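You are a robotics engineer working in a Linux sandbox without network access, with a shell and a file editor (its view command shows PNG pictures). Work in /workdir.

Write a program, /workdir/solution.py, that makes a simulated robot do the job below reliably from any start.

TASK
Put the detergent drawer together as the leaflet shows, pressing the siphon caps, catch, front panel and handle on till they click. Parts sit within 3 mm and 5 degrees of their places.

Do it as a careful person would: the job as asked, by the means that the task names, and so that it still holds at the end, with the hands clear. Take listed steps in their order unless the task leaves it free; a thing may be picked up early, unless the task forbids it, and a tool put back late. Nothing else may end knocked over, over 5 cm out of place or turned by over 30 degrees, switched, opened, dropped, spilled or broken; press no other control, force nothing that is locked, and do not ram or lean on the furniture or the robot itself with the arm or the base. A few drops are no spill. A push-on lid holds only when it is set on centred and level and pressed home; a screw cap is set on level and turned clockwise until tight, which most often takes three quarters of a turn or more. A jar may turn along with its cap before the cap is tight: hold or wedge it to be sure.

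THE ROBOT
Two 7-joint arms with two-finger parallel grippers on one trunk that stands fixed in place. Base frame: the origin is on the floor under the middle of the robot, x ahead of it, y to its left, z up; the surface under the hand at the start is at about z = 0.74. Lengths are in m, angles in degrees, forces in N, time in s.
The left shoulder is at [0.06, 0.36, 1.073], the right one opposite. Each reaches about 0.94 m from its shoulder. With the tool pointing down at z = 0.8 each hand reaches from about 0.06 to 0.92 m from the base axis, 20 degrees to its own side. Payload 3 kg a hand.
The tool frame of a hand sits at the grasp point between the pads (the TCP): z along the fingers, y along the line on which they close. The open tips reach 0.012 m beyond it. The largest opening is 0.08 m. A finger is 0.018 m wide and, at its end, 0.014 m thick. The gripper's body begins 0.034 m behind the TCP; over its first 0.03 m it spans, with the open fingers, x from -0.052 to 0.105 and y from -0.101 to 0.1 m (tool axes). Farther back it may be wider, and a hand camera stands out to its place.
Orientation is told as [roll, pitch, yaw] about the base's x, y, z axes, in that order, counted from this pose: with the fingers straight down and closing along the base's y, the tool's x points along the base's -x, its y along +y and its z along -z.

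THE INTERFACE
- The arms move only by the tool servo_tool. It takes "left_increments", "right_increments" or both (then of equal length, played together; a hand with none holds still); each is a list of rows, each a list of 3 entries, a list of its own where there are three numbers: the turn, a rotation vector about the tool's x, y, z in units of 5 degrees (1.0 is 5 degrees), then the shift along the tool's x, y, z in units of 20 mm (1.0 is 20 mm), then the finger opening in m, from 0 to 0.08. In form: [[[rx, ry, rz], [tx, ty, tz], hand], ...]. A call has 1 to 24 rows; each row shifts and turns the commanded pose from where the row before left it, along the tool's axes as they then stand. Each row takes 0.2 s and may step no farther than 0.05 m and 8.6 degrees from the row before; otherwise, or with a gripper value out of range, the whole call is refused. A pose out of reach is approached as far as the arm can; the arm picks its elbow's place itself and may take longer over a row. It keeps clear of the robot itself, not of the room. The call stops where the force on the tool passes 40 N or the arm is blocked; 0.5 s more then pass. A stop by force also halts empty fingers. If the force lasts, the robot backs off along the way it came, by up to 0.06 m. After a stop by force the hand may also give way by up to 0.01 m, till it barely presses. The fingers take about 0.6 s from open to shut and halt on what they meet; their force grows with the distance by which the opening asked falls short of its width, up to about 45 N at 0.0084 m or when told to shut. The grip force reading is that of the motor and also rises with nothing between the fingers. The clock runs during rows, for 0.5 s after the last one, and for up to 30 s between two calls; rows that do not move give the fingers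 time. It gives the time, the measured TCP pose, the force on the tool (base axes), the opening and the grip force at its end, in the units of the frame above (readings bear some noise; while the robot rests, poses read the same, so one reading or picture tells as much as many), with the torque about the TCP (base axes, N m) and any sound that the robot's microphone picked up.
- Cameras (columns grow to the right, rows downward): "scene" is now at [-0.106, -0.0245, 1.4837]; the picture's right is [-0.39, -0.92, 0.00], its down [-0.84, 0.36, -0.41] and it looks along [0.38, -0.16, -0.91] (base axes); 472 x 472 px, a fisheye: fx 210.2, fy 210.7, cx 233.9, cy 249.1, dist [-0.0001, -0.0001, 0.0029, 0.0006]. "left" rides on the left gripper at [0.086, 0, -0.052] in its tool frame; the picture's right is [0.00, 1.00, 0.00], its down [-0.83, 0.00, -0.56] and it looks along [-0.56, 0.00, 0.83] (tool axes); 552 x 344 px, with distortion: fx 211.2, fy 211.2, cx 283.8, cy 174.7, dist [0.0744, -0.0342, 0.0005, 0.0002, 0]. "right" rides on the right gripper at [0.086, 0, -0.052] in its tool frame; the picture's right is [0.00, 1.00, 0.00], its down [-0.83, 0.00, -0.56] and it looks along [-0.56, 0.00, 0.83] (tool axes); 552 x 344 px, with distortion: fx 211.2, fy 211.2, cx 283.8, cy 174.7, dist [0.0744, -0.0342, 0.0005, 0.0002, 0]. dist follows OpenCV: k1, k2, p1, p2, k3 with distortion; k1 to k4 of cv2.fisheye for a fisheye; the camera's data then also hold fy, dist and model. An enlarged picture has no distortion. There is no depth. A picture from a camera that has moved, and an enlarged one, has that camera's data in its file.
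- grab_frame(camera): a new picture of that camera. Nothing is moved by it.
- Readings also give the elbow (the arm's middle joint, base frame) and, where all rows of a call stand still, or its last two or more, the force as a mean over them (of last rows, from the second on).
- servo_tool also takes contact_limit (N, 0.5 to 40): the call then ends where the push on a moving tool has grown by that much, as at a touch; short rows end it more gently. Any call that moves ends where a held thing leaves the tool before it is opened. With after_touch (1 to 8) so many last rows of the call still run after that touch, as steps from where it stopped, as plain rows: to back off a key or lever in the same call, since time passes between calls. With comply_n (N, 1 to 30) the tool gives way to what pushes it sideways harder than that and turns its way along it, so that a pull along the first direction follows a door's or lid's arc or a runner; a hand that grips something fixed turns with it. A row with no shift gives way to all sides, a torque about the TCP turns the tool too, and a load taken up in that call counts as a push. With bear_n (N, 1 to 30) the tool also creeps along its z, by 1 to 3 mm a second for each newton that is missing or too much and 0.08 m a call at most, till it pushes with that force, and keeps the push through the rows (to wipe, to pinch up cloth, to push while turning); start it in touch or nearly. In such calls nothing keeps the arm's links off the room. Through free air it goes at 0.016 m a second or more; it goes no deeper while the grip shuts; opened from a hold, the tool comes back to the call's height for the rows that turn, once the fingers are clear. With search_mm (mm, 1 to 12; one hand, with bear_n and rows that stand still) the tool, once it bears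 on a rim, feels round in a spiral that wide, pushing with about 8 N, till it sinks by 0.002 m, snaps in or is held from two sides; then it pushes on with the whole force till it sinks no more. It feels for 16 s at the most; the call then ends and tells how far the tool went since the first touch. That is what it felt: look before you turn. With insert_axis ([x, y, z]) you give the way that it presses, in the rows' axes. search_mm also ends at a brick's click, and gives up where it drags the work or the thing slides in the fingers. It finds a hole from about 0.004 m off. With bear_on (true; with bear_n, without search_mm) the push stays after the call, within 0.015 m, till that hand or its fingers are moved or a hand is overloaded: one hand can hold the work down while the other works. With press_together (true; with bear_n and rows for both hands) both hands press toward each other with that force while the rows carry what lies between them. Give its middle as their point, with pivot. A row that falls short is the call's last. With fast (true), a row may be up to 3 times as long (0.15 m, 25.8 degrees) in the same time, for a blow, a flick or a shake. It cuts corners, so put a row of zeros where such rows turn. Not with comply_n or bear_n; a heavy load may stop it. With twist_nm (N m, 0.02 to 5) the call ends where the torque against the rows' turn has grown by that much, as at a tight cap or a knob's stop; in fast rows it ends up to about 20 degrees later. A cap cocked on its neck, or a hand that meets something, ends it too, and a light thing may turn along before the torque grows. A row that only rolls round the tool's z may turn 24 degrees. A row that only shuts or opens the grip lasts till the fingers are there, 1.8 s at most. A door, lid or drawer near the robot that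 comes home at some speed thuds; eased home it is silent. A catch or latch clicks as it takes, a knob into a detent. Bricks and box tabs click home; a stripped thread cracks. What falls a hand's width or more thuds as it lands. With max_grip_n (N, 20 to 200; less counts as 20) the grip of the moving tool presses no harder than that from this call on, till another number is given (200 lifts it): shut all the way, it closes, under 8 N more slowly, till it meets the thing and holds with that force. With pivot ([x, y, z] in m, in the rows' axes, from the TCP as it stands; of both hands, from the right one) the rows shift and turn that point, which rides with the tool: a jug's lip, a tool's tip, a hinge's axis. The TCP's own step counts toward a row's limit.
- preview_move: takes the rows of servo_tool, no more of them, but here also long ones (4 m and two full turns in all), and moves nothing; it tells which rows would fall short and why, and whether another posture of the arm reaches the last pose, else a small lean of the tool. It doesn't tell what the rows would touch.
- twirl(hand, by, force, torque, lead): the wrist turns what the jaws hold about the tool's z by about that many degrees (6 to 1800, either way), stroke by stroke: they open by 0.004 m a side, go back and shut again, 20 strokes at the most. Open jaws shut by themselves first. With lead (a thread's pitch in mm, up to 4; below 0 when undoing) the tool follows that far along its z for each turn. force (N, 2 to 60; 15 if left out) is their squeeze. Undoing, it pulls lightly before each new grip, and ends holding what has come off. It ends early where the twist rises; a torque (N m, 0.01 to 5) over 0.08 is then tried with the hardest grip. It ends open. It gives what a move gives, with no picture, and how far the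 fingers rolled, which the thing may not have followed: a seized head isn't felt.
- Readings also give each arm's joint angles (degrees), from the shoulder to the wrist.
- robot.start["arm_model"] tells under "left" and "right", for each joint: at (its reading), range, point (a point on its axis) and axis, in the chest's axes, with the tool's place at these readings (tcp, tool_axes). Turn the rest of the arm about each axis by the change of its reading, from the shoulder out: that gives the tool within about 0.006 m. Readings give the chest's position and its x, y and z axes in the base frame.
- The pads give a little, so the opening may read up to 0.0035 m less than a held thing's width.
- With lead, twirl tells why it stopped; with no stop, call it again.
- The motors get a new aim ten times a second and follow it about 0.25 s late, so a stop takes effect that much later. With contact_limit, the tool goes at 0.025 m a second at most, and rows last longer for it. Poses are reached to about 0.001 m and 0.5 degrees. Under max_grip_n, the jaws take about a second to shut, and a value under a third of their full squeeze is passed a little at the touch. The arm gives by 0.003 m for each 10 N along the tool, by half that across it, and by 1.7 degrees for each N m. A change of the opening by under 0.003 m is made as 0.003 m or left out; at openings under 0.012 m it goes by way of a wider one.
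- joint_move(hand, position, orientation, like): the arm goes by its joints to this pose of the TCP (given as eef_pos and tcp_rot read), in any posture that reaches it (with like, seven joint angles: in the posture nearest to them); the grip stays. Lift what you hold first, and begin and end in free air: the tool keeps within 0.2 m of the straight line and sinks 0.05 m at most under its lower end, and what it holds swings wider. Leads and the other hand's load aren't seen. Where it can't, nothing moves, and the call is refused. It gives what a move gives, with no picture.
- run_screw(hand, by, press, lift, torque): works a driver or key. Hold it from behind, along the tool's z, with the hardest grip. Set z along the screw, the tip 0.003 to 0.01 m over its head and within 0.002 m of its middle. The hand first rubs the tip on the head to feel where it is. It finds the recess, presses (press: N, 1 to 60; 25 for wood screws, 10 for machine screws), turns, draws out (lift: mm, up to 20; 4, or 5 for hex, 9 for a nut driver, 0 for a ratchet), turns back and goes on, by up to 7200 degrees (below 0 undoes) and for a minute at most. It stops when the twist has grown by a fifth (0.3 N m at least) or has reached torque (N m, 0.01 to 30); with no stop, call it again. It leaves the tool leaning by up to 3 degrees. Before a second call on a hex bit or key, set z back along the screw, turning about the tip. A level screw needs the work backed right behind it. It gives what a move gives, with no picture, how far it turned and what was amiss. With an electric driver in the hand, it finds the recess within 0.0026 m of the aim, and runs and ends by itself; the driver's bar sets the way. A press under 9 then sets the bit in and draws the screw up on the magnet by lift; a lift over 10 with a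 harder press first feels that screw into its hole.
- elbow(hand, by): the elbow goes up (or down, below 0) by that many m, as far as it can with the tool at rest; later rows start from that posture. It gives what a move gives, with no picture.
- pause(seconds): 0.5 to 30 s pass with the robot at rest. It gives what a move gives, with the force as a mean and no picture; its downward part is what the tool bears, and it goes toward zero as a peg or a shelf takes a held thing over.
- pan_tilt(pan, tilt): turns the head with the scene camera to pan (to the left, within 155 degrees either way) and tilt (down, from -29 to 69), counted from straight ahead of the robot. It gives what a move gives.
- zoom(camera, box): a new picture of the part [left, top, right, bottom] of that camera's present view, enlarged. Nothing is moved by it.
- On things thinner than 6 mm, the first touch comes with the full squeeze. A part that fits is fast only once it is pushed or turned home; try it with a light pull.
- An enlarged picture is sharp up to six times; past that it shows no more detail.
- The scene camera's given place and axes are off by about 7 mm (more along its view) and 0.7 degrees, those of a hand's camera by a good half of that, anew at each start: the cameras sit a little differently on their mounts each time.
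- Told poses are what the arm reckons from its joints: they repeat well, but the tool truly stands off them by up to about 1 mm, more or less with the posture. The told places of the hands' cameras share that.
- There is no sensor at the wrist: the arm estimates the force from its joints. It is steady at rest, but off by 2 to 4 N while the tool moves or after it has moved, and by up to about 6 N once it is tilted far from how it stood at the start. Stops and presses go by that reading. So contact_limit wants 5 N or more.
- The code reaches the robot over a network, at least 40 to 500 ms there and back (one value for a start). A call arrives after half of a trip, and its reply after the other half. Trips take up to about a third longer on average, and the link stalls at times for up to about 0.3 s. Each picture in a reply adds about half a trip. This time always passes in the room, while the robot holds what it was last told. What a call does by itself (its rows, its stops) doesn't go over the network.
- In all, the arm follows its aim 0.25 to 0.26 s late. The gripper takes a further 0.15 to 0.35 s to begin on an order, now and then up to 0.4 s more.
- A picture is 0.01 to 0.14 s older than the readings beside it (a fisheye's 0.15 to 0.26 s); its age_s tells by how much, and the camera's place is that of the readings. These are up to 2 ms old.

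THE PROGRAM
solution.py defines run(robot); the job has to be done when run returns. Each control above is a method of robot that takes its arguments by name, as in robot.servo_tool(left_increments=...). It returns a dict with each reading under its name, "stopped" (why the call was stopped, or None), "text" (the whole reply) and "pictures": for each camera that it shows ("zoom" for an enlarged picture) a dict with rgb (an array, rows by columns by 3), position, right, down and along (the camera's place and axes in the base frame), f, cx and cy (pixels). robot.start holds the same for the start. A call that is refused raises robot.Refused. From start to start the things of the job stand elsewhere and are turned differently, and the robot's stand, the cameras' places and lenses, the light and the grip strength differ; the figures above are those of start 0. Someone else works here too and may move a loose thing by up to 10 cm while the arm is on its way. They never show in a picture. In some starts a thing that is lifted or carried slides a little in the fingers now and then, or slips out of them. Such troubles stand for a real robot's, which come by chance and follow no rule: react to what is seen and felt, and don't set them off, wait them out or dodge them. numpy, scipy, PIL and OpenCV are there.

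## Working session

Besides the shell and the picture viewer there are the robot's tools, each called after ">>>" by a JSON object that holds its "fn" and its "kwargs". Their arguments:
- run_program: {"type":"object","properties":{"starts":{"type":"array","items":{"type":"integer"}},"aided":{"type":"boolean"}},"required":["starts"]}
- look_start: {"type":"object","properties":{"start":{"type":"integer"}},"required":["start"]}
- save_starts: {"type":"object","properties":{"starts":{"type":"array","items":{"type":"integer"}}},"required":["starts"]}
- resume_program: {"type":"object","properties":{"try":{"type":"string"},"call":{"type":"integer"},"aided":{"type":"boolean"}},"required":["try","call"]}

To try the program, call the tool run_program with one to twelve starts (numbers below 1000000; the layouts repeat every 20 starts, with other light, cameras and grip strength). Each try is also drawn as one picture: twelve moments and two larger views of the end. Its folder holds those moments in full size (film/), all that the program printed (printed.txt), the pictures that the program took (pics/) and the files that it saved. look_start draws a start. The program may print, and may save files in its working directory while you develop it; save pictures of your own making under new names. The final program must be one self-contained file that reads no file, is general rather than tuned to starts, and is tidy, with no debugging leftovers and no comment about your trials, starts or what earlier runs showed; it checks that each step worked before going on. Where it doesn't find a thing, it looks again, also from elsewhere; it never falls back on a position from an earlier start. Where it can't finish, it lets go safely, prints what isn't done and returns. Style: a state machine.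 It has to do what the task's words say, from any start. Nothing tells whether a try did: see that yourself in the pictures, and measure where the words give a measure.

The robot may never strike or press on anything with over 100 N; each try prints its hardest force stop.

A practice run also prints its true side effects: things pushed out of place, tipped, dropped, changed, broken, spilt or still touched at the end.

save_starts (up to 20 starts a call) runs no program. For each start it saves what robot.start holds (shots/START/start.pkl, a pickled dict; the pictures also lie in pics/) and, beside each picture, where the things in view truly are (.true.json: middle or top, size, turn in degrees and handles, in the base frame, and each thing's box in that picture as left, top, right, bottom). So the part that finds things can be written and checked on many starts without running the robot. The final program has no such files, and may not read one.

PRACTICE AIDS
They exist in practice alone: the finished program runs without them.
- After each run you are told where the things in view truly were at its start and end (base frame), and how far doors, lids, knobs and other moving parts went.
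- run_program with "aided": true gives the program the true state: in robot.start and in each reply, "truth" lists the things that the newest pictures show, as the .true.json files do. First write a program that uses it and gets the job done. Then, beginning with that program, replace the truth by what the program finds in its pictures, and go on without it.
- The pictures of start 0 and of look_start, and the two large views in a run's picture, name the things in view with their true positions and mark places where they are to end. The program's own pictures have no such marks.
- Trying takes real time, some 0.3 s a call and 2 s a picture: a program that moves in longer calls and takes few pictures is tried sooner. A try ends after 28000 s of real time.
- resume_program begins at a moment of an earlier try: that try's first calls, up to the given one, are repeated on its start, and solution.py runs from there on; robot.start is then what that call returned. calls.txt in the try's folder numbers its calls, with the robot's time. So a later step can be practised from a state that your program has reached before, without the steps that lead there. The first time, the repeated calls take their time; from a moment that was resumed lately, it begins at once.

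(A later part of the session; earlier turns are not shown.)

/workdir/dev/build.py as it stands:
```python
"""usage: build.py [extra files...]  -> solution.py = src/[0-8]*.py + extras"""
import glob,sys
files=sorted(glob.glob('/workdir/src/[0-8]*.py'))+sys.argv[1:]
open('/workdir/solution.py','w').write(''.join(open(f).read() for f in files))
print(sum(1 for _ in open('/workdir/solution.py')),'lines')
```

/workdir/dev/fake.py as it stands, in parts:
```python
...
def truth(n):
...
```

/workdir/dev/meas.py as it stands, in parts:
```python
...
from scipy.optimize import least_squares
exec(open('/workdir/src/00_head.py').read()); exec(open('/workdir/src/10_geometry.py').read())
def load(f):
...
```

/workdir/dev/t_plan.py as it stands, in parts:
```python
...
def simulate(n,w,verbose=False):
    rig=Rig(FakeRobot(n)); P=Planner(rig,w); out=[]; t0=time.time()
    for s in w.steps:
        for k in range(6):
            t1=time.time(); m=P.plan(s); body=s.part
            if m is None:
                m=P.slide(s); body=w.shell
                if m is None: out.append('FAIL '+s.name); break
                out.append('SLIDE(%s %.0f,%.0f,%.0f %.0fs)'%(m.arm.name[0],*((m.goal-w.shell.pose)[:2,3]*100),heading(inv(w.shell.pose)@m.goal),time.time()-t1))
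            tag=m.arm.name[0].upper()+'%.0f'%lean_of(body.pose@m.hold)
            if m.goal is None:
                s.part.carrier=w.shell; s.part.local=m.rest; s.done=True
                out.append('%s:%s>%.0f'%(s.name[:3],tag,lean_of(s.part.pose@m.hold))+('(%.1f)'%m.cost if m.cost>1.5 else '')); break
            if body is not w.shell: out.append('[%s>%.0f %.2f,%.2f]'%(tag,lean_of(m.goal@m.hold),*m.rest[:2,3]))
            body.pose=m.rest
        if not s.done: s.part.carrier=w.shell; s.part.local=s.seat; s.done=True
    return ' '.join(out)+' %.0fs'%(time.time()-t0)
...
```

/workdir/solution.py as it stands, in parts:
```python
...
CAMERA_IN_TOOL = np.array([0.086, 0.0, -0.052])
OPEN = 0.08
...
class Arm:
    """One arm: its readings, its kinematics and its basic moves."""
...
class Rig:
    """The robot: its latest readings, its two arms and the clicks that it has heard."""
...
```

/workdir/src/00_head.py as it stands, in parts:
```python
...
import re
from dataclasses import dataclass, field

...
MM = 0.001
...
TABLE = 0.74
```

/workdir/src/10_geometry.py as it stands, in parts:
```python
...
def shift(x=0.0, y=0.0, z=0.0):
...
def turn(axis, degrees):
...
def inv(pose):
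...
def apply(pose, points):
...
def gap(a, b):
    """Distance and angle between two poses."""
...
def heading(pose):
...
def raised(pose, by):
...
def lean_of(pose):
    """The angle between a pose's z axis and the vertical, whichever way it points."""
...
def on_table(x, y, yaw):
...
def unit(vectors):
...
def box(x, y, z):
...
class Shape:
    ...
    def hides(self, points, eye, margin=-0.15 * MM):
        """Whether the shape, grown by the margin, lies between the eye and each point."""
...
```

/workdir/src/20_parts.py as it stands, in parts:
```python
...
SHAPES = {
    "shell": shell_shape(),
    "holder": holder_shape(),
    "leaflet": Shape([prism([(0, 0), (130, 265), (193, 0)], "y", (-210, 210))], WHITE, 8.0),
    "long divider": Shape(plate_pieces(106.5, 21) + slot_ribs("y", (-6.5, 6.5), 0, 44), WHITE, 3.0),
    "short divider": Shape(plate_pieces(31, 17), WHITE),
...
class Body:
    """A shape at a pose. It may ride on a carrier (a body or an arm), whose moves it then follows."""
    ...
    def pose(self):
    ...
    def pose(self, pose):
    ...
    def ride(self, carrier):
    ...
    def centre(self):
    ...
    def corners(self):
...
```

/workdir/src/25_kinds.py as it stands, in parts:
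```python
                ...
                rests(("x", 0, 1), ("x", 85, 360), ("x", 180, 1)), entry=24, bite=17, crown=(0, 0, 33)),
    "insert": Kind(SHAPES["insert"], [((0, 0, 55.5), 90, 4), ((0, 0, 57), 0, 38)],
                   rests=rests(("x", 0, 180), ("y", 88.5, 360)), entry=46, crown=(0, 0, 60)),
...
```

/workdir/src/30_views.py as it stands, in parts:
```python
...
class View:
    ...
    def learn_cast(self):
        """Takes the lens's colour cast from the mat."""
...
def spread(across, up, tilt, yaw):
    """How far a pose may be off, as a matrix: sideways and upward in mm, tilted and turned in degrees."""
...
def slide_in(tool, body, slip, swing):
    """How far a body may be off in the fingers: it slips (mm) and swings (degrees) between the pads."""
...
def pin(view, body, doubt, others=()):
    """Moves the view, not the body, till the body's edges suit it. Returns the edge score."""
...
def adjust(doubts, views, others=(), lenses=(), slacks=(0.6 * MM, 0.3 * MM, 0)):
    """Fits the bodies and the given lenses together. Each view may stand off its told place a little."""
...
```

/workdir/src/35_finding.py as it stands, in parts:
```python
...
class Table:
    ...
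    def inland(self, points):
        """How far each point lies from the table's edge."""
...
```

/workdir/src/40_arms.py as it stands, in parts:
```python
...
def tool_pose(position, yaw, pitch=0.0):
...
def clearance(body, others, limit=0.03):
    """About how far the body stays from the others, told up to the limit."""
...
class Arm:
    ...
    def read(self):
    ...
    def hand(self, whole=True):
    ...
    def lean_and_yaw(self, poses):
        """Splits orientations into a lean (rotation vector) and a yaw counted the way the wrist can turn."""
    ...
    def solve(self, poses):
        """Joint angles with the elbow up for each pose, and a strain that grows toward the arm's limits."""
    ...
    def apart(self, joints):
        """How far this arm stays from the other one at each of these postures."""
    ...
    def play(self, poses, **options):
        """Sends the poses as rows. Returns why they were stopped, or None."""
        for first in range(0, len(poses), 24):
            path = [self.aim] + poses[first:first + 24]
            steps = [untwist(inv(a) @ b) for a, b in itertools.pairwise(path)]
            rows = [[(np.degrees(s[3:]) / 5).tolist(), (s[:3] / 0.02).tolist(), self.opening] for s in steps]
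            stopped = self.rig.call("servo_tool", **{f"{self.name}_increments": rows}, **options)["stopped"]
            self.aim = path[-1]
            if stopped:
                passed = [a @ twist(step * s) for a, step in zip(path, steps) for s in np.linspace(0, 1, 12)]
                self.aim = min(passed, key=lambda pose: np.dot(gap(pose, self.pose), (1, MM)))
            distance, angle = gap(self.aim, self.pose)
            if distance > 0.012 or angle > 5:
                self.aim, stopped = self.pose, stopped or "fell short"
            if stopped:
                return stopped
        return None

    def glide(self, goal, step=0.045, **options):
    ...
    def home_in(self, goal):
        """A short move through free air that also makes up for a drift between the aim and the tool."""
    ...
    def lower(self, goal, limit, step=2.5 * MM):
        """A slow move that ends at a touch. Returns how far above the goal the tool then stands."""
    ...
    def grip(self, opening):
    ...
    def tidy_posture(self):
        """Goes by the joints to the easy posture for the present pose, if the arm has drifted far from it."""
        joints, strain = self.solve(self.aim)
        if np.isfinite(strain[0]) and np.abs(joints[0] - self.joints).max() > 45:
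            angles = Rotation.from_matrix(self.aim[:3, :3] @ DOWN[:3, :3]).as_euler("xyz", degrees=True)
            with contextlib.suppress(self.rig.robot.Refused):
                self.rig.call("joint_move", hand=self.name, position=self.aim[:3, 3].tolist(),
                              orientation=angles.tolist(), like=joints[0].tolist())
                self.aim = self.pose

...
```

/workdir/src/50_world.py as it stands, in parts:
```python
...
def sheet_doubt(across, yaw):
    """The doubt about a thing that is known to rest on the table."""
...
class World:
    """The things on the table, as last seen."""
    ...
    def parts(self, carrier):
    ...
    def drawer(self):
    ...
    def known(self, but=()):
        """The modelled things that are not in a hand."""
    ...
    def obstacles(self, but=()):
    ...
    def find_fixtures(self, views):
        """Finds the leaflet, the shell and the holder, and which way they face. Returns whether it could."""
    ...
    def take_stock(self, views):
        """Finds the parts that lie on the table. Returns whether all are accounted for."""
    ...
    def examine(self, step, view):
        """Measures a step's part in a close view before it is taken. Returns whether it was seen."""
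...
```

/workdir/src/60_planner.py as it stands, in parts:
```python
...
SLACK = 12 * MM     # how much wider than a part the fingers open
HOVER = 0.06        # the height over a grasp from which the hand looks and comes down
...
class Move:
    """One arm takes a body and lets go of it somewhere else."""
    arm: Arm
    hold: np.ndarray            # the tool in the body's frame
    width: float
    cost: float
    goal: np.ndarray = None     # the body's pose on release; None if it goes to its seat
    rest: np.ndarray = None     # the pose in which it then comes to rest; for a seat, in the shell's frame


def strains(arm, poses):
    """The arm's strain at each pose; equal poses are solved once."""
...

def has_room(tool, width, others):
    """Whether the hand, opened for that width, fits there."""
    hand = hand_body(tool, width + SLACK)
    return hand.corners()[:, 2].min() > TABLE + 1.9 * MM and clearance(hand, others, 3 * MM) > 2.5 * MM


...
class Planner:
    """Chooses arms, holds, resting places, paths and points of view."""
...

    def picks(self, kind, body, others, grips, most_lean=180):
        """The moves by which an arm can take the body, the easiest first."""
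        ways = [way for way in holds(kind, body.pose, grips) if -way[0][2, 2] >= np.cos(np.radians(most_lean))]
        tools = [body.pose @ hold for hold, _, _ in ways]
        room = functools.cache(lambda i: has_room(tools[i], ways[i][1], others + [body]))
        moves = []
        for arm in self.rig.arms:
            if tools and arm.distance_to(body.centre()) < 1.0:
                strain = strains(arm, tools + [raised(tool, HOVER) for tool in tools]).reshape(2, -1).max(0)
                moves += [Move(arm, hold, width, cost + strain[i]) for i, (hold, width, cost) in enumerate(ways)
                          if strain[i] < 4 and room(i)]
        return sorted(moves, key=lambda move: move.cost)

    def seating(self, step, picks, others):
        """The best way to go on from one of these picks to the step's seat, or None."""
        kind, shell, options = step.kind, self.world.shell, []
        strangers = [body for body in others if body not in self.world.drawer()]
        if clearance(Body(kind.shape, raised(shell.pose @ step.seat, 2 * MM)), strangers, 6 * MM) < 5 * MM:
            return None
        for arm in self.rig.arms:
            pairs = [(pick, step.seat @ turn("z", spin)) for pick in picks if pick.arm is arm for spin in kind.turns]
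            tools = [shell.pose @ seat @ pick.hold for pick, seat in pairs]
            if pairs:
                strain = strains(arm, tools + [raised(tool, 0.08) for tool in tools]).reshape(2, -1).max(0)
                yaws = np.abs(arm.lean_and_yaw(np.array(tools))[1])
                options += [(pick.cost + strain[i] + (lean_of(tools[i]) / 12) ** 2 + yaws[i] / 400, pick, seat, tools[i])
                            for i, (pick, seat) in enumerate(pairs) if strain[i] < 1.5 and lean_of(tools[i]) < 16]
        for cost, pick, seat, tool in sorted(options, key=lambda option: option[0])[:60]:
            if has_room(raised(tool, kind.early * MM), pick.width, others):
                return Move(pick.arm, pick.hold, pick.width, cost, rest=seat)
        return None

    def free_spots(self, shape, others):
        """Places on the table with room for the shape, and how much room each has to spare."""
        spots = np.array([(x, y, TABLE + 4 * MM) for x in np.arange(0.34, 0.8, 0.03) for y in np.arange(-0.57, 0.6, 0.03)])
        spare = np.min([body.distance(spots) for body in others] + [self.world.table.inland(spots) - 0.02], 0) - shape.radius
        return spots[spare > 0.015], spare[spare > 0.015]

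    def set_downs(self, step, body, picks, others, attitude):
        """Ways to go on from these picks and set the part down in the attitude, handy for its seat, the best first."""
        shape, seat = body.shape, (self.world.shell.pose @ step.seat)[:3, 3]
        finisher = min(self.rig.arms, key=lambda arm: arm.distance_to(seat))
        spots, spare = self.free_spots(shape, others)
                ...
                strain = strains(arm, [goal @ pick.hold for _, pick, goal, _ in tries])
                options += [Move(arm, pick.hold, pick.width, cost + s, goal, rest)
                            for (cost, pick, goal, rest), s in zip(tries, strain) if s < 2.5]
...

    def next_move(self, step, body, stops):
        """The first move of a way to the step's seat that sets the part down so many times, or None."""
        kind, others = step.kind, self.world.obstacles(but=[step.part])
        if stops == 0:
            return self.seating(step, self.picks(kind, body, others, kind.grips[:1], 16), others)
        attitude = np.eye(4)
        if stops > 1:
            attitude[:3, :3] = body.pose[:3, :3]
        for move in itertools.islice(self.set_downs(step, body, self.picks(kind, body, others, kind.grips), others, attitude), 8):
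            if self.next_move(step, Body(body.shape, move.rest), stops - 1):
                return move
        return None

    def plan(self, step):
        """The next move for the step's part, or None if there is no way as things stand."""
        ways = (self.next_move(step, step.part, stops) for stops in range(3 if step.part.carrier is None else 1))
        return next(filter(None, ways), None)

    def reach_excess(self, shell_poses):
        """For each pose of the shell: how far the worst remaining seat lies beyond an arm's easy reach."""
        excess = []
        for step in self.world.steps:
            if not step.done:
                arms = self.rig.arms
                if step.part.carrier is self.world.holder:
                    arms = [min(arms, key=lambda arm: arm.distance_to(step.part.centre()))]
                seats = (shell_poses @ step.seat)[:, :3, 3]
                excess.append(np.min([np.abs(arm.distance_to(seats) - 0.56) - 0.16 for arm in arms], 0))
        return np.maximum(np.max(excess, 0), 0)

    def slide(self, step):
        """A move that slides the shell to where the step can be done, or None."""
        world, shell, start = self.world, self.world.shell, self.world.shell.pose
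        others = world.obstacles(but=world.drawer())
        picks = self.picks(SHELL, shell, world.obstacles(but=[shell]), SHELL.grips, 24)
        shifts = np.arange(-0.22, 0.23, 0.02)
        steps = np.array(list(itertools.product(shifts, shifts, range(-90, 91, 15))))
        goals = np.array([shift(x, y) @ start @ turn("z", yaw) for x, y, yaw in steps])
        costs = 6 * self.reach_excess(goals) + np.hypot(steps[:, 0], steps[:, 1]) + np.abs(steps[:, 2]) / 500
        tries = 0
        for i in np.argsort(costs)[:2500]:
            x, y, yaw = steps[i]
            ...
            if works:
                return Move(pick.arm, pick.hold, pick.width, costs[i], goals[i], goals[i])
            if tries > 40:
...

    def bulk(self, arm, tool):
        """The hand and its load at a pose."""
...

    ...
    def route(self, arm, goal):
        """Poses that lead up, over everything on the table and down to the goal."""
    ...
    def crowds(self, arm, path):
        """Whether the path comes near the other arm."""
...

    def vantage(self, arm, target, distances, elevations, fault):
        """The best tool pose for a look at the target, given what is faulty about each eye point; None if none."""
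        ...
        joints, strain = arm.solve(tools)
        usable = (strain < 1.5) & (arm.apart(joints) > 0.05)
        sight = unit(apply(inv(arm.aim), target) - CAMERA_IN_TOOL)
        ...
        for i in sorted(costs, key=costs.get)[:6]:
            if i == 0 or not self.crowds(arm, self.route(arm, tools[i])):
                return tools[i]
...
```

```bash
cd /workdir && python3 - <<'E'
p='src/25_kinds.py'; s=open(p).read()
s=s.replace("[((0, 0, 55.5), 90, 4), ((0, 0, 57), 0, 38)]","[((0, 0, 57.5), 90, 4), ((0, 0, 57.5), 0, 38)]")
open(p,'w').write(s)
p='src/60_planner.py'; s=open(p).read()
s=s.replace('''    """One arm takes a body and lets go of it somewhere else."""
    arm: Arm
''','''    """One arm takes a body and lets go of it somewhere else."""
    arm: Arm
    body: Body
''')
s=s.replace("moves += [Move(arm, hold, width,","moves += [Move(arm, body, hold, width,")
s=s.replace("return Move(pick.arm, pick.hold, pick.width, cost, rest=seat)","return replace(pick, cost=cost, rest=seat)")
s=s.replace("options += [Move(arm, pick.hold, pick.width, cost + s, goal, rest)","options += [replace(pick, cost=cost + s, goal=goal, rest=rest)")
s=s.replace("return Move(pick.arm, pick.hold, pick.width, costs[i], goals[i], goals[i])","return replace(pick, goal=goals[i], rest=goals[i])")
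a=s.index("    def next_move("); b=s.index("    def reach_excess")
s=s[:a]+'''    def next_move(self, step, body, stops):
        """The first move of a way to the step's seat that sets the part down so many times, or None."""
        kind, others = step.kind, self.world.obstacles(but=[step.part])
        if stops == 0:
            return self.seating(step, self.picks(kind, body, others, kind.grips[:1], 16), others)
        picks = self.picks(kind, body, others, kind.grips)
        for move in itertools.islice(self.set_downs(step, body, picks, others, np.eye(4) if stops == 1 else body.pose), 8):
            if self.next_move(step, Body(body.shape, move.rest), stops - 1):
                return move
        return None

    def advance(self, step):
        """The next move of the step's own part, or None if there is no way as things stand."""
        ways = (self.next_move(step, step.part, stops) for stops in range(3 if step.part.carrier is None else 1))
        return next(filter(None, ways), None)

    def opens_way(self, step, body, pose):
        """Whether the step could go on if the body stood at that pose."""
        before, body.pose = body.pose, pose
        move, body.pose = self.advance(step), before
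        return move is not None

    def clear_away(self, step):
        """A move that takes another loose part out of the step's way, or None."""
        for other in self.world.steps:
            part = other.part
            if other is not step and part in self.world.parts(None) and self.opens_way(step, part, raised(part.pose, -1)):
                others = self.world.obstacles(but=[part])
                picks = self.picks(other.kind, part, others, other.kind.grips)
                for move in itertools.islice(self.set_downs(other, part, picks, others, part.pose), 5):
                    if self.opens_way(step, part, move.rest):
                        return move
        return None

    def plan(self, step):
        return self.advance(step) or self.clear_away(step) or self.slide(step)

'''+s[b:]
a=s.index("        tries = 0\n"); b=s.index("    def bulk(")
s=s[:a]+'''        tried = [np.zeros(3)]
        for i in np.argsort(costs)[:3000]:
            x, y, yaw = steps[i]
            path = (Body(shell.shape, shift(x * s, y * s) @ start @ turn("z", yaw * s)) for s in (1, 0.75, 0.5, 0.25))
            if np.linalg.norm((steps[i] - tried) / (0.035, 0.035, 20), axis=1).min() < 1 or len(tried) > 30:
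                continue
            if all(world.table.inland(b.corners()).min() > 0.02 and clearance(b, others, 0.012) > 0.01 for b in path):
                tried.append(steps[i])
                pick = next((p for p in picks if strains(p.arm, [goals[i] @ p.hold])[0] < 3
                             and has_room(goals[i] @ p.hold, p.width, others)), None)
                if pick and self.opens_way(step, shell, goals[i]):
                    return replace(pick, goal=goals[i], rest=goals[i])
        return None

'''+s[b:]
open(p,'w').write(s)
p='src/00_head.py'; s=open(p).read()
s=s.replace("import dataclass, field","import dataclass, field, replace")
open(p,'w').write(s)
p='dev/t_plan.py'; s=open(p).read()
a=s.index("            t1=time.time()"); b=s.index("            tag=")
s=s[:a]+'''            t1=time.time(); m=P.plan(s)
            if m is None: out.append('FAIL '+s.name); break
            body=m.body
            if body is w.shell: out.append('SLIDE(%s %.0f,%.0f,%.0f %.0fs)'%(m.arm.name[0],*((m.goal-w.shell.pose)[:2,3]*100),heading(inv(w.shell.pose)@m.goal),time.time()-t1))
            elif body is not s.part: out.append('CLEAR')
'''+s[b:]
open(p,'w').write(s)
E
timeout 560 python3 dev/t_plan.py
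```

```text
0 lon:R0>0 fla:R0>0 sho:L0>0 [L47>38 0.46,-0.03] cap:R0>0 cap:L0>0 ins:R0>0 cat:L8>8 pan:L0>0 han:R0>0 1s
1 lon:L0>0 fla:L0>0 sho:R0>0 cap:R0>0 cap:L0>0 ins:R0>0 cat:R0>0 pan:L0>0 han:R0>0 1s
2 lon:L0>0 fla:L0>0 sho:L0>0 [R2>2 0.48,0.03] [L40>40 0.61,0.54] cap:L0>0 cap:L0>0 ins:R0>0 [R30>55 0.55,-0.18] cat:R0>0 pan:L0>0 han:R0>0 2s
3 lon:L0>0 fla:L0>0 sho:R0>0 [R5>5 0.62,-0.50] [R33>52 0.61,-0.51] cap:R0>0 [R2>2 0.59,-0.51] [R47>38 0.61,-0.51] cap:R0>0 ins:R0>0 SLIDE(l -4,-2,0 8s) cat:R0>0 pan:L0>0 han:R8>8(1.5) 9s
4 lon:L0>0 fla:L0>0 sho:L0>0 [R33>52 0.61,-0.30] cap:R0>0 cap:R0>0 ins:R0>0 cat:R0>0 pan:L0>0 han:R0>0 1s
5 lon:L0>0 fla:R0>0 sho:R0>0 [R2>2 0.48,-0.56] [R47>38 0.49,-0.57] cap:R0>0 cap:R0>0 ins:R0>0 [L30>55 0.40,0.15] cat:R0>0 pan:R0>0 han:R0>0 1s
6 lon:L0>0 fla:L0>0 sho:R0>0 CLEAR [R0>0 0.64,-0.33] [R5>5 0.55,-0.55] [R47>38 0.55,-0.57] cap:R0>0 cap:R0>0 ins:R0>0 [R45>35 0.61,-0.36] cat:R0>0 pan:L0>0 han:R0>0 2s
7 lon:L0>0 fla:L0>0 sho:L0>0 [R2>2 0.54,-0.03] [L25>55 0.52,0.00] cap:R0>0 cap:R0>0 ins:R0>0 cat:R0>0 pan:L8>8 han:R0>0 1s
8 lon:R0>0 fla:R0>0 sho:R0>0 [R2>2 0.53,-0.54] [R33>52 0.55,-0.57] cap:R0>0 cap:R0>0 ins:R0>0 [R30>55 0.55,-0.06] cat:L0>0 pan:R8>8 han:R0>0 1s
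9 lon:L0>0 fla:L0>0 sho:R0>0 [R40>40 0.61,-0.30] cap:R0>0 [R2>2 0.61,-0.31] [R47>38 0.61,-0.33] cap:R0>0 ins:R0>0 [R0>0 0.62,-0.43] [R45>35 0.61,-0.42] cat:R0>0 pan:L0>0 han:R0>0 2s
10 lon:L0>0 fla:L0>0 sho:R0>0 [R33>52 0.61,-0.24] cap:R0>0 cap:R0>0 ins:R0>0 cat:R0>0 pan:L0>0 han:R0>0 1s
11 lon:L8>8 SLIDE(l -10,-0,75 1s) fla:L0>0 sho:L0>0 cap:L0>0 cap:L0>0 ins:R0>0 cat:R0>0 SLIDE(l -0,-0,30 0s) pan:L0>0 han:R0>0 2s
12 lon:L0>0 fla:L0>0 sho:L0>0 [L2>2 0.52,0.13] [L40>40 0.58,0.48] cap:L0>0 [L2>2 0.52,0.17] [R25>55 0.49,0.12] cap:R0>0 ins:R0>0 cat:L0>0 pan:L8>8 han:R8>8 2s
13 lon:L0>0 fla:R0>0 sho:R0>0 cap:R0>0 cap:R0>0 ins:L0>0 [R30>55 0.58,-0.48] cat:R0>0 pan:R0>0 han:R0>0 1s
14 SLIDE(r -10,12,-0 0s) lon:L0>0 fla:L0>0 sho:L0>0 SLIDE(l 2,2,15 10s) [L2>2 0.62,0.08] [R47>38 0.61,-0.24] cap:L8>8 SLIDE(l -6,-4,-45 63s) cap:R0>0 ins:R0>0 [R0>0 0.61,-0.15] cat:L0>0 pan:L0>0 han:R0>0 77s
15 lon:L0>0 fla:L0>0 sho:R0>0 [L0>0 0.67,0.24] cap:L0>0 cap:L0>0 ins:R0>0 cat:L0>0 pan:L0>0 han:R0>0 2s
16 lon:L0>0 fla:L0>0 sho:L0>0 [L40>40 0.61,0.48] cap:L0>0 cap:L0>0 ins:R8>8 cat:R0>0 SLIDE(l -4,-4,45 0s) pan:L0>0 han:R8>8 1s
17 lon:L0>0 fla:L0>0 sho:L0>0 cap:R0>0 cap:R0>0 [R37>37 0.64,-0.42] ins:R0>0 cat:R0>0 pan:L8>8 han:R0>0 1s
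18 lon:L0>0 fla:L0>0 sho:L0>0 SLIDE(l -6,-0,0 48s) [R33>52 0.64,-0.30] cap:R0>0 cap:L0>0 ins:R15>15(3.1) [R0>0 0.61,-0.12] cat:L0>0 pan:L0>0 [R30>30 0.64,-0.15] han:L0>0 49s
19 lon:L0>0 fla:L0>0 sho:L0>0 [R33>52 0.52,0.15] cap:L0>0 cap:L0>0 ins:R0>0 cat:R0>0 pan:L0>0 han:R0>0 1s
```

```bash
cd /workdir && python3 - <<'E'
p='src/60_planner.py'; s=open(p).read()
a=s.index("    def seating("); b=s.index("    def free_spots")
s=s[:a]+'''    def seat_holds(self, step):
        """The moves by which an arm could let go of the step's part at its seat."""
        kind, world = step.kind, self.world
        seated = Body(kind.shape, raised(world.shell.pose @ step.seat, kind.early * MM))
        if clearance(seated, world.obstacles(but=world.drawer() + [step.part]), 8 * MM) < 7 * MM:
            return []
        return self.picks(kind, seated, world.obstacles(but=[step.part]), kind.grips[:1], 16, 1.5)

    def seating(self, step, picks, endings):
        """The best way to go on from one of these picks to one of these holds at the seat, or None."""
        options = []
        for spin in step.kind.turns:
            for pick, ending in itertools.product(picks, endings):
                if pick.arm is ending.arm and np.abs(turn("z", spin) @ pick.hold - ending.hold).max() < 1e-4:
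                    yaw = abs(pick.arm.lean_and_yaw(ending.body.pose @ ending.hold)[1])
                    cost = pick.cost + ending.cost + (lean_of(ending.hold) / 12) ** 2 + yaw / 400
                    options.append(replace(pick, cost=cost, rest=step.seat @ turn("z", spin)))
        return min(options, key=lambda move: move.cost, default=None)

'''+s[b:]
s=s.replace("def picks(self, kind, body, others, grips, most_lean=180):","def picks(self, kind, body, others, grips, most_lean=180, most_strain=4):")
s=s.replace("if strain[i] < 4 and room(i)]","if strain[i] < most_strain and room(i)]")
s=s.replace("def next_move(self, step, body, stops):","def next_move(self, step, body, endings, stops):")
s=s.replace("kind.grips[:1], 16), others)","kind.grips[:1], 16), endings)")
s=s.replace("self.next_move(step, Body(body.shape, move.rest), stops - 1)","self.next_move(step, Body(body.shape, move.rest), endings, stops - 1)")
s=s.replace('''        ways = (self.next_move(step, step.part, stops) for stops in range(3 if step.part.carrier is None else 1))
        return next(filter(None, ways), None)''','''        endings = self.seat_holds(step)
        ways = (self.next_move(step, step.part, endings, stops) for stops in range(1 if step.part.carrier else 3))
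        return next(filter(None, ways), None) if endings else None''')
open(p,'w').write(s)
E
cat > src/70_job.py <<'E'


# ---------------------------------------------------------------- the job

# Points of view for a survey, for the left hand (mirrored for the right): position, yaw and pitch.
STATIONS = [((0.62, 0.22, 1.08), 0, 25), ((0.70, 0.28, 1.08), -70, 15),
            ((0.58, 0.42, 1.02), 20, 25), ((0.44, 0.2, 1.04), 0, 15),
            ((0.74, 0.4, 1.0), -20, 10), ((0.5, 0.3, 1.14), -45, 20)]
# Sideways offsets (mm) that are tried in turn when a part meets a rim instead of going in.
RETRIES = [(0, 0), (0, 0), (0.9, 0.5), (-0.9, -0.5), (0.9, -0.5), (-0.9, 0.5), (1.8, 0), (-1.8, 0), (0, 1.2), (0, -1.2)]
MOST_VISITS = 14


class Job:
    """The state machine. Each state is a method that returns the next one."""

    def __init__(self, robot):
        self.rig, self.world = Rig(robot), World()
        self.planner = Planner(self.rig, self.world)
        self.move, self.calibrated, self.jams, self.clicks = None, False, 0, 0

    def run(self):
        state, visits = self.survey, collections.Counter()
        while state:
            visits[state, self.step] += 1
            if visits[state, self.step] > MOST_VISITS:
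                state = self.give_up
            try:
                state = state()
            except self.rig.robot.Refused as refusal:
                print("Refused:", refusal)
                state = None if state == self.give_up else self.survey

    @property
    def step(self):
        return next((step for step in self.world.steps if not step.done), None)

    @property
    def moved(self):
        """The step whose part the present move takes; None if it takes the shell."""
        return next((step for step in self.world.steps if step.part is self.move.body), None)

    # ---- shared actions

    def travel(self, arm, goal):
        """Goes to the goal through free air, after sending the other arm away if it is in the way."""
        path, other = self.planner.route(arm, goal), self.rig.other(arm)
        if self.planner.crowds(arm, path):
            other.play(self.planner.route(other, other.parking))
        return arm.play(path)

    def holding(self):
        return self.move.arm.width > max(0.8 * MM, self.move.width - 7 * MM)

    def release(self):
        """Opens the fingers and lifts them clear."""
        arm = self.move.arm
        arm.load = None
        arm.grip(self.move.width + SLACK)
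        arm.glide(raised(arm.aim, HOVER), 0.015)

    def observe(self, arm, target, part):
        """An enlarged view of the part from across the holding hand's own view, by the other hand; or none."""
        other, own = self.rig.other(arm), unit((apply(arm.pose, CAMERA_IN_TOOL) - target)[:2])
        points = apply(part.pose, part.shape.points[::max(1, len(part.shape.points) // 40)])
        screens = [arm.hand()] + self.world.leaflet

        def fault(eye):
            hidden = np.any([screen.hides(points, eye) for screen in screens], 0).mean()
            return 3 * (unit((eye - target)[:2]) @ own) ** 2 + 4 * hidden + 3 * np.linalg.norm(eye - target)
        other.opening = OPEN
        post = self.planner.vantage(other, target, (0.3, 0.38, 0.46, 0.56), (18, 26, 36), fault)
        if post is None or (post is not other.aim and self.travel(other, post)):
            return []
        return [other.look(np.vstack([part.corners(), target + box(*[(-0.05, 0.05)] * 2, (-0.07, 0))]))]

    def measure_in_hand(self, views):
        """Fits the held part to the views, allowing for more and more slip. Returns whether it was seen."""
        arm, part = self.move.arm, self.move.body
        start, found = part.pose, []
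        for slip, swing in ((1.5, 2), (5, 12)):
            part.pose = start
            found.append((fit(part, views, slide_in(arm.pose, part, slip, swing), self.world.known()) - 0.01 * slip, part.pose))
        score, part.pose = max(found, key=lambda entry: entry[0])
        return score > 0.2

    # ---- states

    def survey(self):
        """Looks over the table from above, from more and more places till everything is found."""
        views = []
        for position, yaw, pitch in STATIONS:
            for arm in self.rig.arms:
                arm.opening = arm.opening if arm.load else OPEN
                self.travel(arm, tool_pose(np.multiply(position, (1, arm.side, 1)), yaw * arm.side, pitch))
                arm.tidy_posture()
            for arm in self.rig.arms:
                views.append(arm.look())
                views[-1].hidden_by += [Body(a.load.shape, a.load.pose) for a in self.rig.arms if a.load]
                if len(views) <= 2 and not self.calibrated:
                    views[-1].learn_cast()
            if len(views) in (4, 8, 12) and self.world.find_fixtures(views):
                self.world.settle(views, [] if self.calibrated else [arm.lens for arm in self.rig.arms])
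                if not self.calibrated:
                    self.world.take_stock(views)
                    if not self.calibrate(views):
                        return self.survey
                if self.world.take_stock(views):
                    return self.carry if any(arm.load for arm in self.rig.arms) else self.plan
        return self.plan if self.calibrated and self.step.part else self.give_up

    def calibrate(self, views):
        """Adds close views of the shell from different sides and fits the lenses. Returns whether all agree."""
        target, close = self.world.shell.centre(), []
        for arm in self.rig.arms:
            seen = []
            for _ in range(2):
                def fault(eye):
                    likeness_to_seen = max((unit((eye - target)[:2]) @ side for side in seen), default=0)
                    return 6 * np.linalg.norm(eye - target) + 2 * likeness_to_seen
                post = self.planner.vantage(arm, target, (0.24, 0.3, 0.38), (40, 60), fault, alone=True)
                if post is not None and not self.travel(arm, post):
                    seen.append(unit((apply(post, CAMERA_IN_TOOL) - target)[:2]))
                    close.append(arm.look())
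        scores = self.world.settle(views + close, [arm.lens for arm in self.rig.arms])
        self.calibrated = min(scores) > 0.22
        if not self.calibrated:
            for arm in self.rig.arms:
                arm.lens.error = np.zeros(7)
        return self.calibrated

    def plan(self):
        if self.step is None:
            return self.finish
        if self.step.part is None:
            return self.survey
        self.move, self.jams = self.planner.plan(self.step), 0
        return self.approach if self.move else self.survey

    def approach(self):
        """Hovers over the thing and looks whether it is where it was thought to be."""
        arm, body = self.move.arm, self.move.body
        arm.opening = OPEN
        if self.travel(arm, raised(body.pose @ self.move.hold, HOVER)):
            return self.survey
        before, view = body.pose, arm.look()
        if body is self.world.shell:
            seen = fit(body, [view], sheet_doubt(3, 1.5), self.world.known()) > 0.25
        else:
            seen = self.world.examine(self.moved, view)
        if not seen:
            return self.survey
        distance, angle = gap(before @ self.move.hold, body.pose @ self.move.hold)
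        tool, others = body.pose @ self.move.hold, self.world.obstacles()
        return self.grasp if distance < 0.012 and angle < 14 and has_room(tool, self.move.width, others, MM) else self.plan

    def grasp(self):
        arm, body = self.move.arm, self.move.body
        tool = body.pose @ self.move.hold
        arm.opening = self.move.width + SLACK
        arm.home_in(raised(tool, 0.045))
        if arm.lower(tool, 8, 5 * MM) < 2.5 * MM:
            arm.grip(0)
            if self.holding() and arm.width < self.move.width + 3 * MM:
                return self.slide if body is self.world.shell else self.lift
        self.release()
        return self.approach

    def slide(self):
        """Slides the shell over the table to where the hands can work on it."""
        arm, shell = self.move.arm, self.world.shell
        hold, start = inv(shell.pose) @ arm.aim, shell.pose
        yaw, way = heading(inv(start) @ self.move.goal), (self.move.goal - start)[:3, 3]
        count = int(max(np.linalg.norm(way) / 0.008, abs(yaw) / 3)) + 1
        arm.play([shift(*way * s) @ start @ turn("z", yaw * s) @ hold for s in np.arange(1, count + 1) / count])
        there = arm.pose @ inv(hold)
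        shell.pose = on_table(*there[:2, 3], heading(there))
        self.release()
        return self.plan if fit(shell, [arm.look()], sheet_doubt(3, 2), self.world.known()) > 0.25 else self.survey

    def lift(self):
        arm, part = self.move.arm, self.move.body
        self.origin = part.carrier, part.local
        part.ride(arm)
        part.local = shift(y=-apply(part.local, self.move.hold[:3, 3])[1]) @ part.local
        arm.load = part
        arm.glide(raised(arm.aim, 0.04), 0.008)
        return self.carry if self.holding() else self.dropped

    def carry(self):
        """Brings the part to just above its goal."""
        arm, part = self.move.arm, self.move.body
        goal = self.world.shell.pose @ self.move.rest if self.move.goal is None else self.move.goal
        floor = max(body.corners()[:, 2].max() for body in self.world.drawer()) + 9 * MM
        rise = max(0.035, floor - goal[2, 3]) if self.move.goal is None else 0.035
        stopped = self.travel(arm, raised(goal, rise) @ inv(part.local))
        if not self.holding():
            return self.dropped
        return self.survey if stopped else self.align if self.move.goal is None else self.set_down

    def set_down(self):
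        """Puts the part on the table, to be taken again in another way."""
        arm, part = self.move.arm, self.move.body
        self.measure_in_hand([arm.look(part.corners())])
        arm.home_in(raised(self.move.goal, 0.025) @ inv(part.local))
        arm.lower(raised(self.move.goal, -1.5 * MM) @ inv(part.local), 6)
        if not self.holding():
            return self.dropped
        part.ride(None)
        part.pose = self.move.rest
        self.release()
        return self.plan

    def align(self):
        """Measures the shell and the held part together, with both hands' cameras."""
        arm, part, world = self.move.arm, self.move.body, self.world
        whole, bodies = arm.look(), world.known() + [part]
        if fit(world.shell, [whole], sheet_doubt(3, 1.5), bodies) < 0.22:
            return self.survey
        seated = Body(part.shape, world.shell.pose @ self.move.rest)
        views = [arm.look(np.vstack([part.corners(), seated.corners()]))]
        for view in self.observe(arm, part.centre(), part):
            if pin(view, world.shell, spread(1.5, 1.5, 0.2, 0.3), bodies) > 0.22:
                views.append(view)
        if not self.holding():
            return self.dropped
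        if not self.measure_in_hand(views):
            return self.align
        whole.play = views[0].play = 0.2
        adjust({world.shell: spread(1, 0.4, 0.2, 0.5), part: slide_in(arm.pose, part, 1, 1)}, [whole] + views, bodies)
        return self.insert

    def seated_tool(self):
        return self.world.shell.pose @ self.move.rest @ inv(self.move.body.local)

    def insert(self):
        """Lowers the part into its guides, and lifts it again if it meets a rim."""
        arm, kind, shell = self.move.arm, self.step.kind, self.world.shell
        offset = shell.pose[:3, :2] @ RETRIES[self.jams % len(RETRIES)] * MM
        goal, self.clicks = shift(*offset) @ self.seated_tool(), self.rig.clicks
        arm.home_in(raised(goal, arm.aim[2, 3] - goal[2, 3]))
        depth = kind.early * MM if kind.early else -2.5 * MM
        height = arm.lower(raised(goal, depth), 8) + depth
        if not self.holding():
            return self.dropped
        if height < max(kind.bite, 2.5) * MM:
            return self.press if kind.bite and not kind.early else self.let_go
        self.jams += 1
        arm.glide(raised(arm.aim, kind.entry * MM + 8 * MM - height), 0.008)
        return self.carry

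    def press_down(self, arm, goal):
        """Presses harder and harder toward the goal, till a click is heard; then eases off."""
        for limit in (16, 24, 32):
            if self.rig.clicks == self.clicks:
                arm.lower(raised(shift(*(arm.aim - goal)[:2, 3]) @ goal, -0.014), limit, 1.5 * MM)
                arm.glide(raised(arm.aim, arm.pose[2, 3] - arm.aim[2, 3] + 0.5 * MM))

    def press(self):
        self.press_down(self.move.arm, self.seated_tool())
        return self.let_go

    def let_go(self):
        part = self.move.body
        part.carrier, part.local = self.world.shell, self.move.rest
        self.release()
        return self.push if self.step.kind.bite and self.rig.clicks == self.clicks else self.check

    def push(self):
        """Presses the part home with the shut fingertips."""
        arm, part = self.move.arm, self.move.body
        goal = arm.aim.copy()
        goal[:3, 3] = apply(self.world.shell.pose @ self.move.rest, np.array(self.step.kind.crown) * MM) - goal[:3, 2] * TIP
        arm.grip(0)
        arm.home_in(raised(goal, 0.03))
        arm.lower(raised(goal, -2 * MM), 8)
        if self.step.kind.bite:
            self.press_down(arm, goal)
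        arm.glide(raised(arm.aim, HOVER), 0.015)
        return self.check

    def check(self):
        """Looks whether the part sits in its place."""
        arm, part, step, world = self.move.arm, self.move.body, self.step, self.world
        arm.grip(OPEN)
        part.local, view = self.move.rest, arm.look()
        if fit(world.shell, [view], sheet_doubt(3, 1.5), world.known()) < 0.22:
            return self.survey
        score = fit(part, [view], spread(0.7, 4, 1.5, 1), world.known())
        distance, angle = gap(part.local, self.move.rest)
        if score < 0.2:
            return self.dropped
        part.local = self.move.rest
        step.done = self.rig.clicks > self.clicks if step.kind.bite else distance < 3 * MM and angle < 4
        return self.plan if step.done else self.push

    def dropped(self):
        """The part is no longer where it should be, so it has to be found again."""
        self.moved.part, self.move.arm.load = None, None
        return self.survey

    def withdraw(self):
        for arm in self.rig.arms:
            arm.opening = OPEN
            self.travel(arm, arm.parking)

    def finish(self):
        self.withdraw()
        print("The drawer is put together.")

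    def give_up(self):
        """Puts down what a hand holds, withdraws and tells what is not done."""
        print("Not done:", ", ".join(step.name for step in self.world.steps if not step.done))
        self.withdraw()


def run(robot):
    Job(robot).run()
E
python3 - <<'E'
p='/workdir/src/60_planner.py'; s=open(p).read()
s=s.replace('''def has_room(tool, width, others):''','''def has_room(tool, width, others, margin=2.5 * MM):''')
s=s.replace("TABLE + 1.9 * MM and clearance(hand, others, 3 * MM) > 2.5 * MM","TABLE + 0.7 * margin and clearance(hand, others, 3 * MM) > margin")
s=s.replace("def vantage(self, arm, target, distances, elevations, fault):","def vantage(self, arm, target, distances, elevations, fault, alone=False):")
s=s.replace("usable = (strain < 1.5) & (arm.apart(joints) > 0.05)","usable = (strain < 1.5) & (alone | (arm.apart(joints) > 0.05))")
s=s.replace("if i == 0 or not self.crowds","if i == 0 or alone or not self.crowds")
open(p,'w').write(s)
E
cat > dev/log.py <<'E'


# ======== practice logging (not part of the final program)
import pickle, time, traceback, sys
np.set_printoptions(precision=2, suppress=True, linewidth=200)
_LOG = open('log.txt', 'w'); _N = [0]; _J = [None]; _C = [0]
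def log(*a): print(*a, file=_LOG, flush=True)
def show(T): return '[%.1f %.1f %.1f | %.1f %.1f %.1f]' % (*(T[:3, 3] * 1000), *Rotation.from_matrix(T[:3, :3]).as_euler('xyz', degrees=True))
def _snapshot(job):
    w = job.world
    def car(b): return None if b.carrier is None else 'shell' if b.carrier is w.shell else 'holder' if b.carrier is w.holder else b.carrier.name
    m = job.move
    return dict(shell=w.shell.pose, holder=w.holder.pose, leaflet=[b.pose for b in w.leaflet], parts=[s.part and (car(s.part), s.part.local, s.part.pose) for s in w.steps],
                done=[s.done for s in w.steps], lens=[(a.lens.error, a.lens.cast) for a in job.rig.arms], call=_C[0], clicks=job.rig.clicks - job.clicks,
                arms=[(a.aim, a.opening, a.pose, a.width) for a in job.rig.arms], jams=job.jams,
                move=m and (m.arm.name, next((i for i, s in enumerate(w.steps) if s.part is m.body), -1), m.hold, m.width, m.goal, m.rest))
_look = Arm.look
def look(self, points=None):
    v = _look(self, points); _N[0] += 1; v.n = _N[0]
    pic = dict(rgb=cv2.imencode('.png', v.rgb)[1], position=v.told[:3, 3], right=v.told[:3, 0], down=v.told[:3, 1], along=v.told[:3, 2], f=v.f, cx=v.middle[0], cy=v.middle[1], dist=v.bend)
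    pickle.dump(dict(hand=self.name, pic=pic, before=_snapshot(_J[0]), truth=self.rig.readings.get('truth'), state=_S[0]), open('v%03d.pkl' % v.n, 'wb'))
    return v
Arm.look = look
_call = Rig.call
def call(self, control, **k):
    r = _call(self, control, **k); _C[0] += 1
    if control in ('servo_tool', 'joint_move'):
        h = k.get('hand') or ('left' if 'left_increments' in k else 'right'); a = self.arms[h == 'right']
        heard = [l for l in r['text'].split('\n') if l.startswith('heard')]
        opts = {x: y for x, y in k.items() if 'increments' not in x and control == 'servo_tool'}
        if r['stopped'] or heard or opts or control != 'servo_tool':
            log('    c%d' % _C[0], h[0], control[:5], opts, 'z%.1f' % ((a.pose[2, 3] - TABLE) * 1e3), 'F', np.array(r[h + '_contact_force']), 'w%.1f' % (a.width * 1e3), re.sub(r'\(.*?\)|the force on the tool changed by as much as was asked', '', r['stopped'] or '')[:170], *heard)
    return r
Rig.call = call
_play = Arm.play
def play(self, poses, **k):
    r = _play(self, poses, **k)
    if r == 'fell short': log('    FELL SHORT', self.name, show(poses[-1]), show(self.pose), self.joints)
    elif len(poses) > 6 and not k:
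        d = np.abs(self.solve(self.aim)[0][0] - self.joints).max()
        if d > 25: log('    posture off', self.name, round(d), self.joints)
    return r
Arm.play = play
_fit = fit
def fit(body, views, doubt, others=(), tries=60):
    p = body.pose; s = _fit(body, views, doubt, others, tries)
    if _S[0] not in ('survey',):
        name = [k for k, x in SHAPES.items() if x is body.shape][0]
        log('    fit', name, [v.n for v in views], '%.2f' % s, show(inv(p) @ body.pose))
    return s
_S = ['']
def _wrap(name):
    f = getattr(Job, name)
    def g(self):
        _S[0] = name; t = time.process_time()
        log('%s %s c%d t%.0f v%d' % (name.upper(), self.step and self.step.name, _C[0], self.rig.readings['t'], _N[0]))
        r = f(self); m = self.move
        if name == 'plan' and m and self.step: log('    move', m.arm.name, self.moved and self.moved.name, 'seat' if m.goal is None else show(m.goal), 'pick', show(m.body.pose @ m.hold), 'cost %.1f' % m.cost)
        if name == 'align' and m.arm.load: log('    in hand', show(m.body.local @ m.hold), 'shell', show(self.world.shell.pose))
        if name in ('insert', 'press') and m.arm.load: log('    part at', show(inv(self.world.shell.pose @ m.rest) @ m.body.pose))
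        if name == 'survey': log('    lens', [np.r_[a.lens.error[:3] * 1e3, np.degrees(a.lens.error[3:6])] for a in self.rig.arms], 'shell', show(self.world.shell.pose), [s.part and (s.part.centre()[:2] * 1e3).round().astype(int).tolist() for s in self.world.steps if s.kind.stand is None])
        if time.process_time() - t > 6: log('    cpu %.0f' % (time.process_time() - t))
        pickle.dump(_snapshot(self), open('s%03d_%s.pkl' % (_C[0], name), 'wb'))
        return r
    g.__name__ = name
    setattr(Job, name, g)
for _n in STATES if 'STATES' in globals() else 'survey plan approach grasp slide lift carry set_down align insert press let_go push check dropped finish give_up'.split(): _wrap(_n)
_settle = World.settle
def settle(self, views, lenses=()):
    r = _settle(self, views, lenses); log('    settle', np.array(r), 'wobble', np.array([np.linalg.norm(v.wobble[:3]) * 1e3 for v in views])); return r
World.settle = settle
def run(robot):
    job = _J[0] = Job(robot); t0 = time.time()
    try: job.run()
    except Exception: log(traceback.format_exc()); print(traceback.format_exc()[-600:])
    log('END t%.0f calls %d views %d cpu %.0f real %.0f' % (job.rig.readings['t'], _C[0], _N[0], time.process_time(), time.time() - t0))
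E
python3 dev/t_plan.py 3 14 15 18; python3 dev/build.py dev/log.py
```

```text
3 lon:L0>0 fla:L0>0 sho:R0>0 [R5>5 0.62,-0.50] [R33>52 0.61,-0.51] cap:R0>0 [R2>2 0.59,-0.51] [R47>38 0.61,-0.51] cap:R0>0 ins:R0>0 SLIDE(l -4,-2,0 0s) cat:R0>0 pan:L0>0 han:R8>8(1.6) 3s
14 SLIDE(r -10,12,-0 1s) lon:L0>0 fla:L0>0 sho:L0>0 SLIDE(l 2,2,15 3s) [L2>2 0.62,0.08] [R47>38 0.61,-0.03] cap:L8>8 SLIDE(l -6,-4,-45 1s) cap:L0>0 ins:R0>0 [R0>0 0.61,-0.15] cat:L0>0 pan:L0>0 han:R0>0 7s
15 lon:L0>0 fla:L0>0 sho:R0>0 cap:L0>0 cap:L0>0 ins:R0>0 cat:L0>0 pan:L0>0 han:R0>0 1s
18 lon:L0>0 fla:L0>0 sho:L0>0 SLIDE(l -6,-0,0 1s) [R33>52 0.64,-0.30] cap:R0>0 cap:L0>0 ins:R15>15(3.5) [R0>0 0.61,-0.12] cat:L0>0 pan:L0>0 [R30>30 0.64,-0.15] han:L0>0 2s
1779 lines
```

>>> {"fn": "run_program", "kwargs": {"starts": [1], "aided": true}}

```text
start 1: the program ran to its end; ended at 666 s after 358 calls; force stops 0; side effects: none; picture: runs/012_start1/film.png
truly, at the start (base frame, m): drawer shell middle [0.546, -0.047, 0.765], turned -92.0 degrees; long divider middle [0.578, 0.221, 0.781], turned -15.0 degrees; short divider middle [0.51, 0.18, 0.781], turned -105.0 degrees; liquid flap middle [0.541, 0.291, 0.781], turned -105.0 degrees; softener insert middle [0.587, -0.227, 0.77], turned -108.0 degrees; siphon cap middle [0.542, -0.309, 0.756], turned -77.0 degrees; siphon cap middle [0.477, -0.235, 0.756], turned -81.0 degrees; stop catch middle [0.499, -0.39, 0.755], turned -56.0 degrees; front panel middle [0.635, 0.205, 0.788], turned -105.0 degrees; pull handle middle [0.593, -0.348, 0.754], turned -85.0 degrees; slotted holder middle [0.578, 0.221, 0.757], turned -105.0 degrees
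truly, at the end (base frame, m): drawer shell middle [0.548, -0.047, 0.765], turned -91.0 degrees; long divider middle [0.551, -0.059, 0.775], turned 89.0 degrees; short divider middle [0.55, -0.092, 0.775], turned -91.0 degrees; liquid flap middle [0.552, -0.015, 0.775], turned -91.0 degrees; softener insert middle [0.497, -0.091, 0.774], turned 89.0 degrees; siphon cap middle [0.62, -0.094, 0.764], turned 73.0 degrees; stop catch middle [0.66, -0.015, 0.79], turned 89.0 degrees; front panel middle [0.434, -0.044, 0.78], turned -91.0 degrees; pull handle middle [0.593, -0.348, 0.754], turned -85.0 degrees; slotted holder middle [0.578, 0.221, 0.757], turned -105.0 degrees
Not done: handle
```

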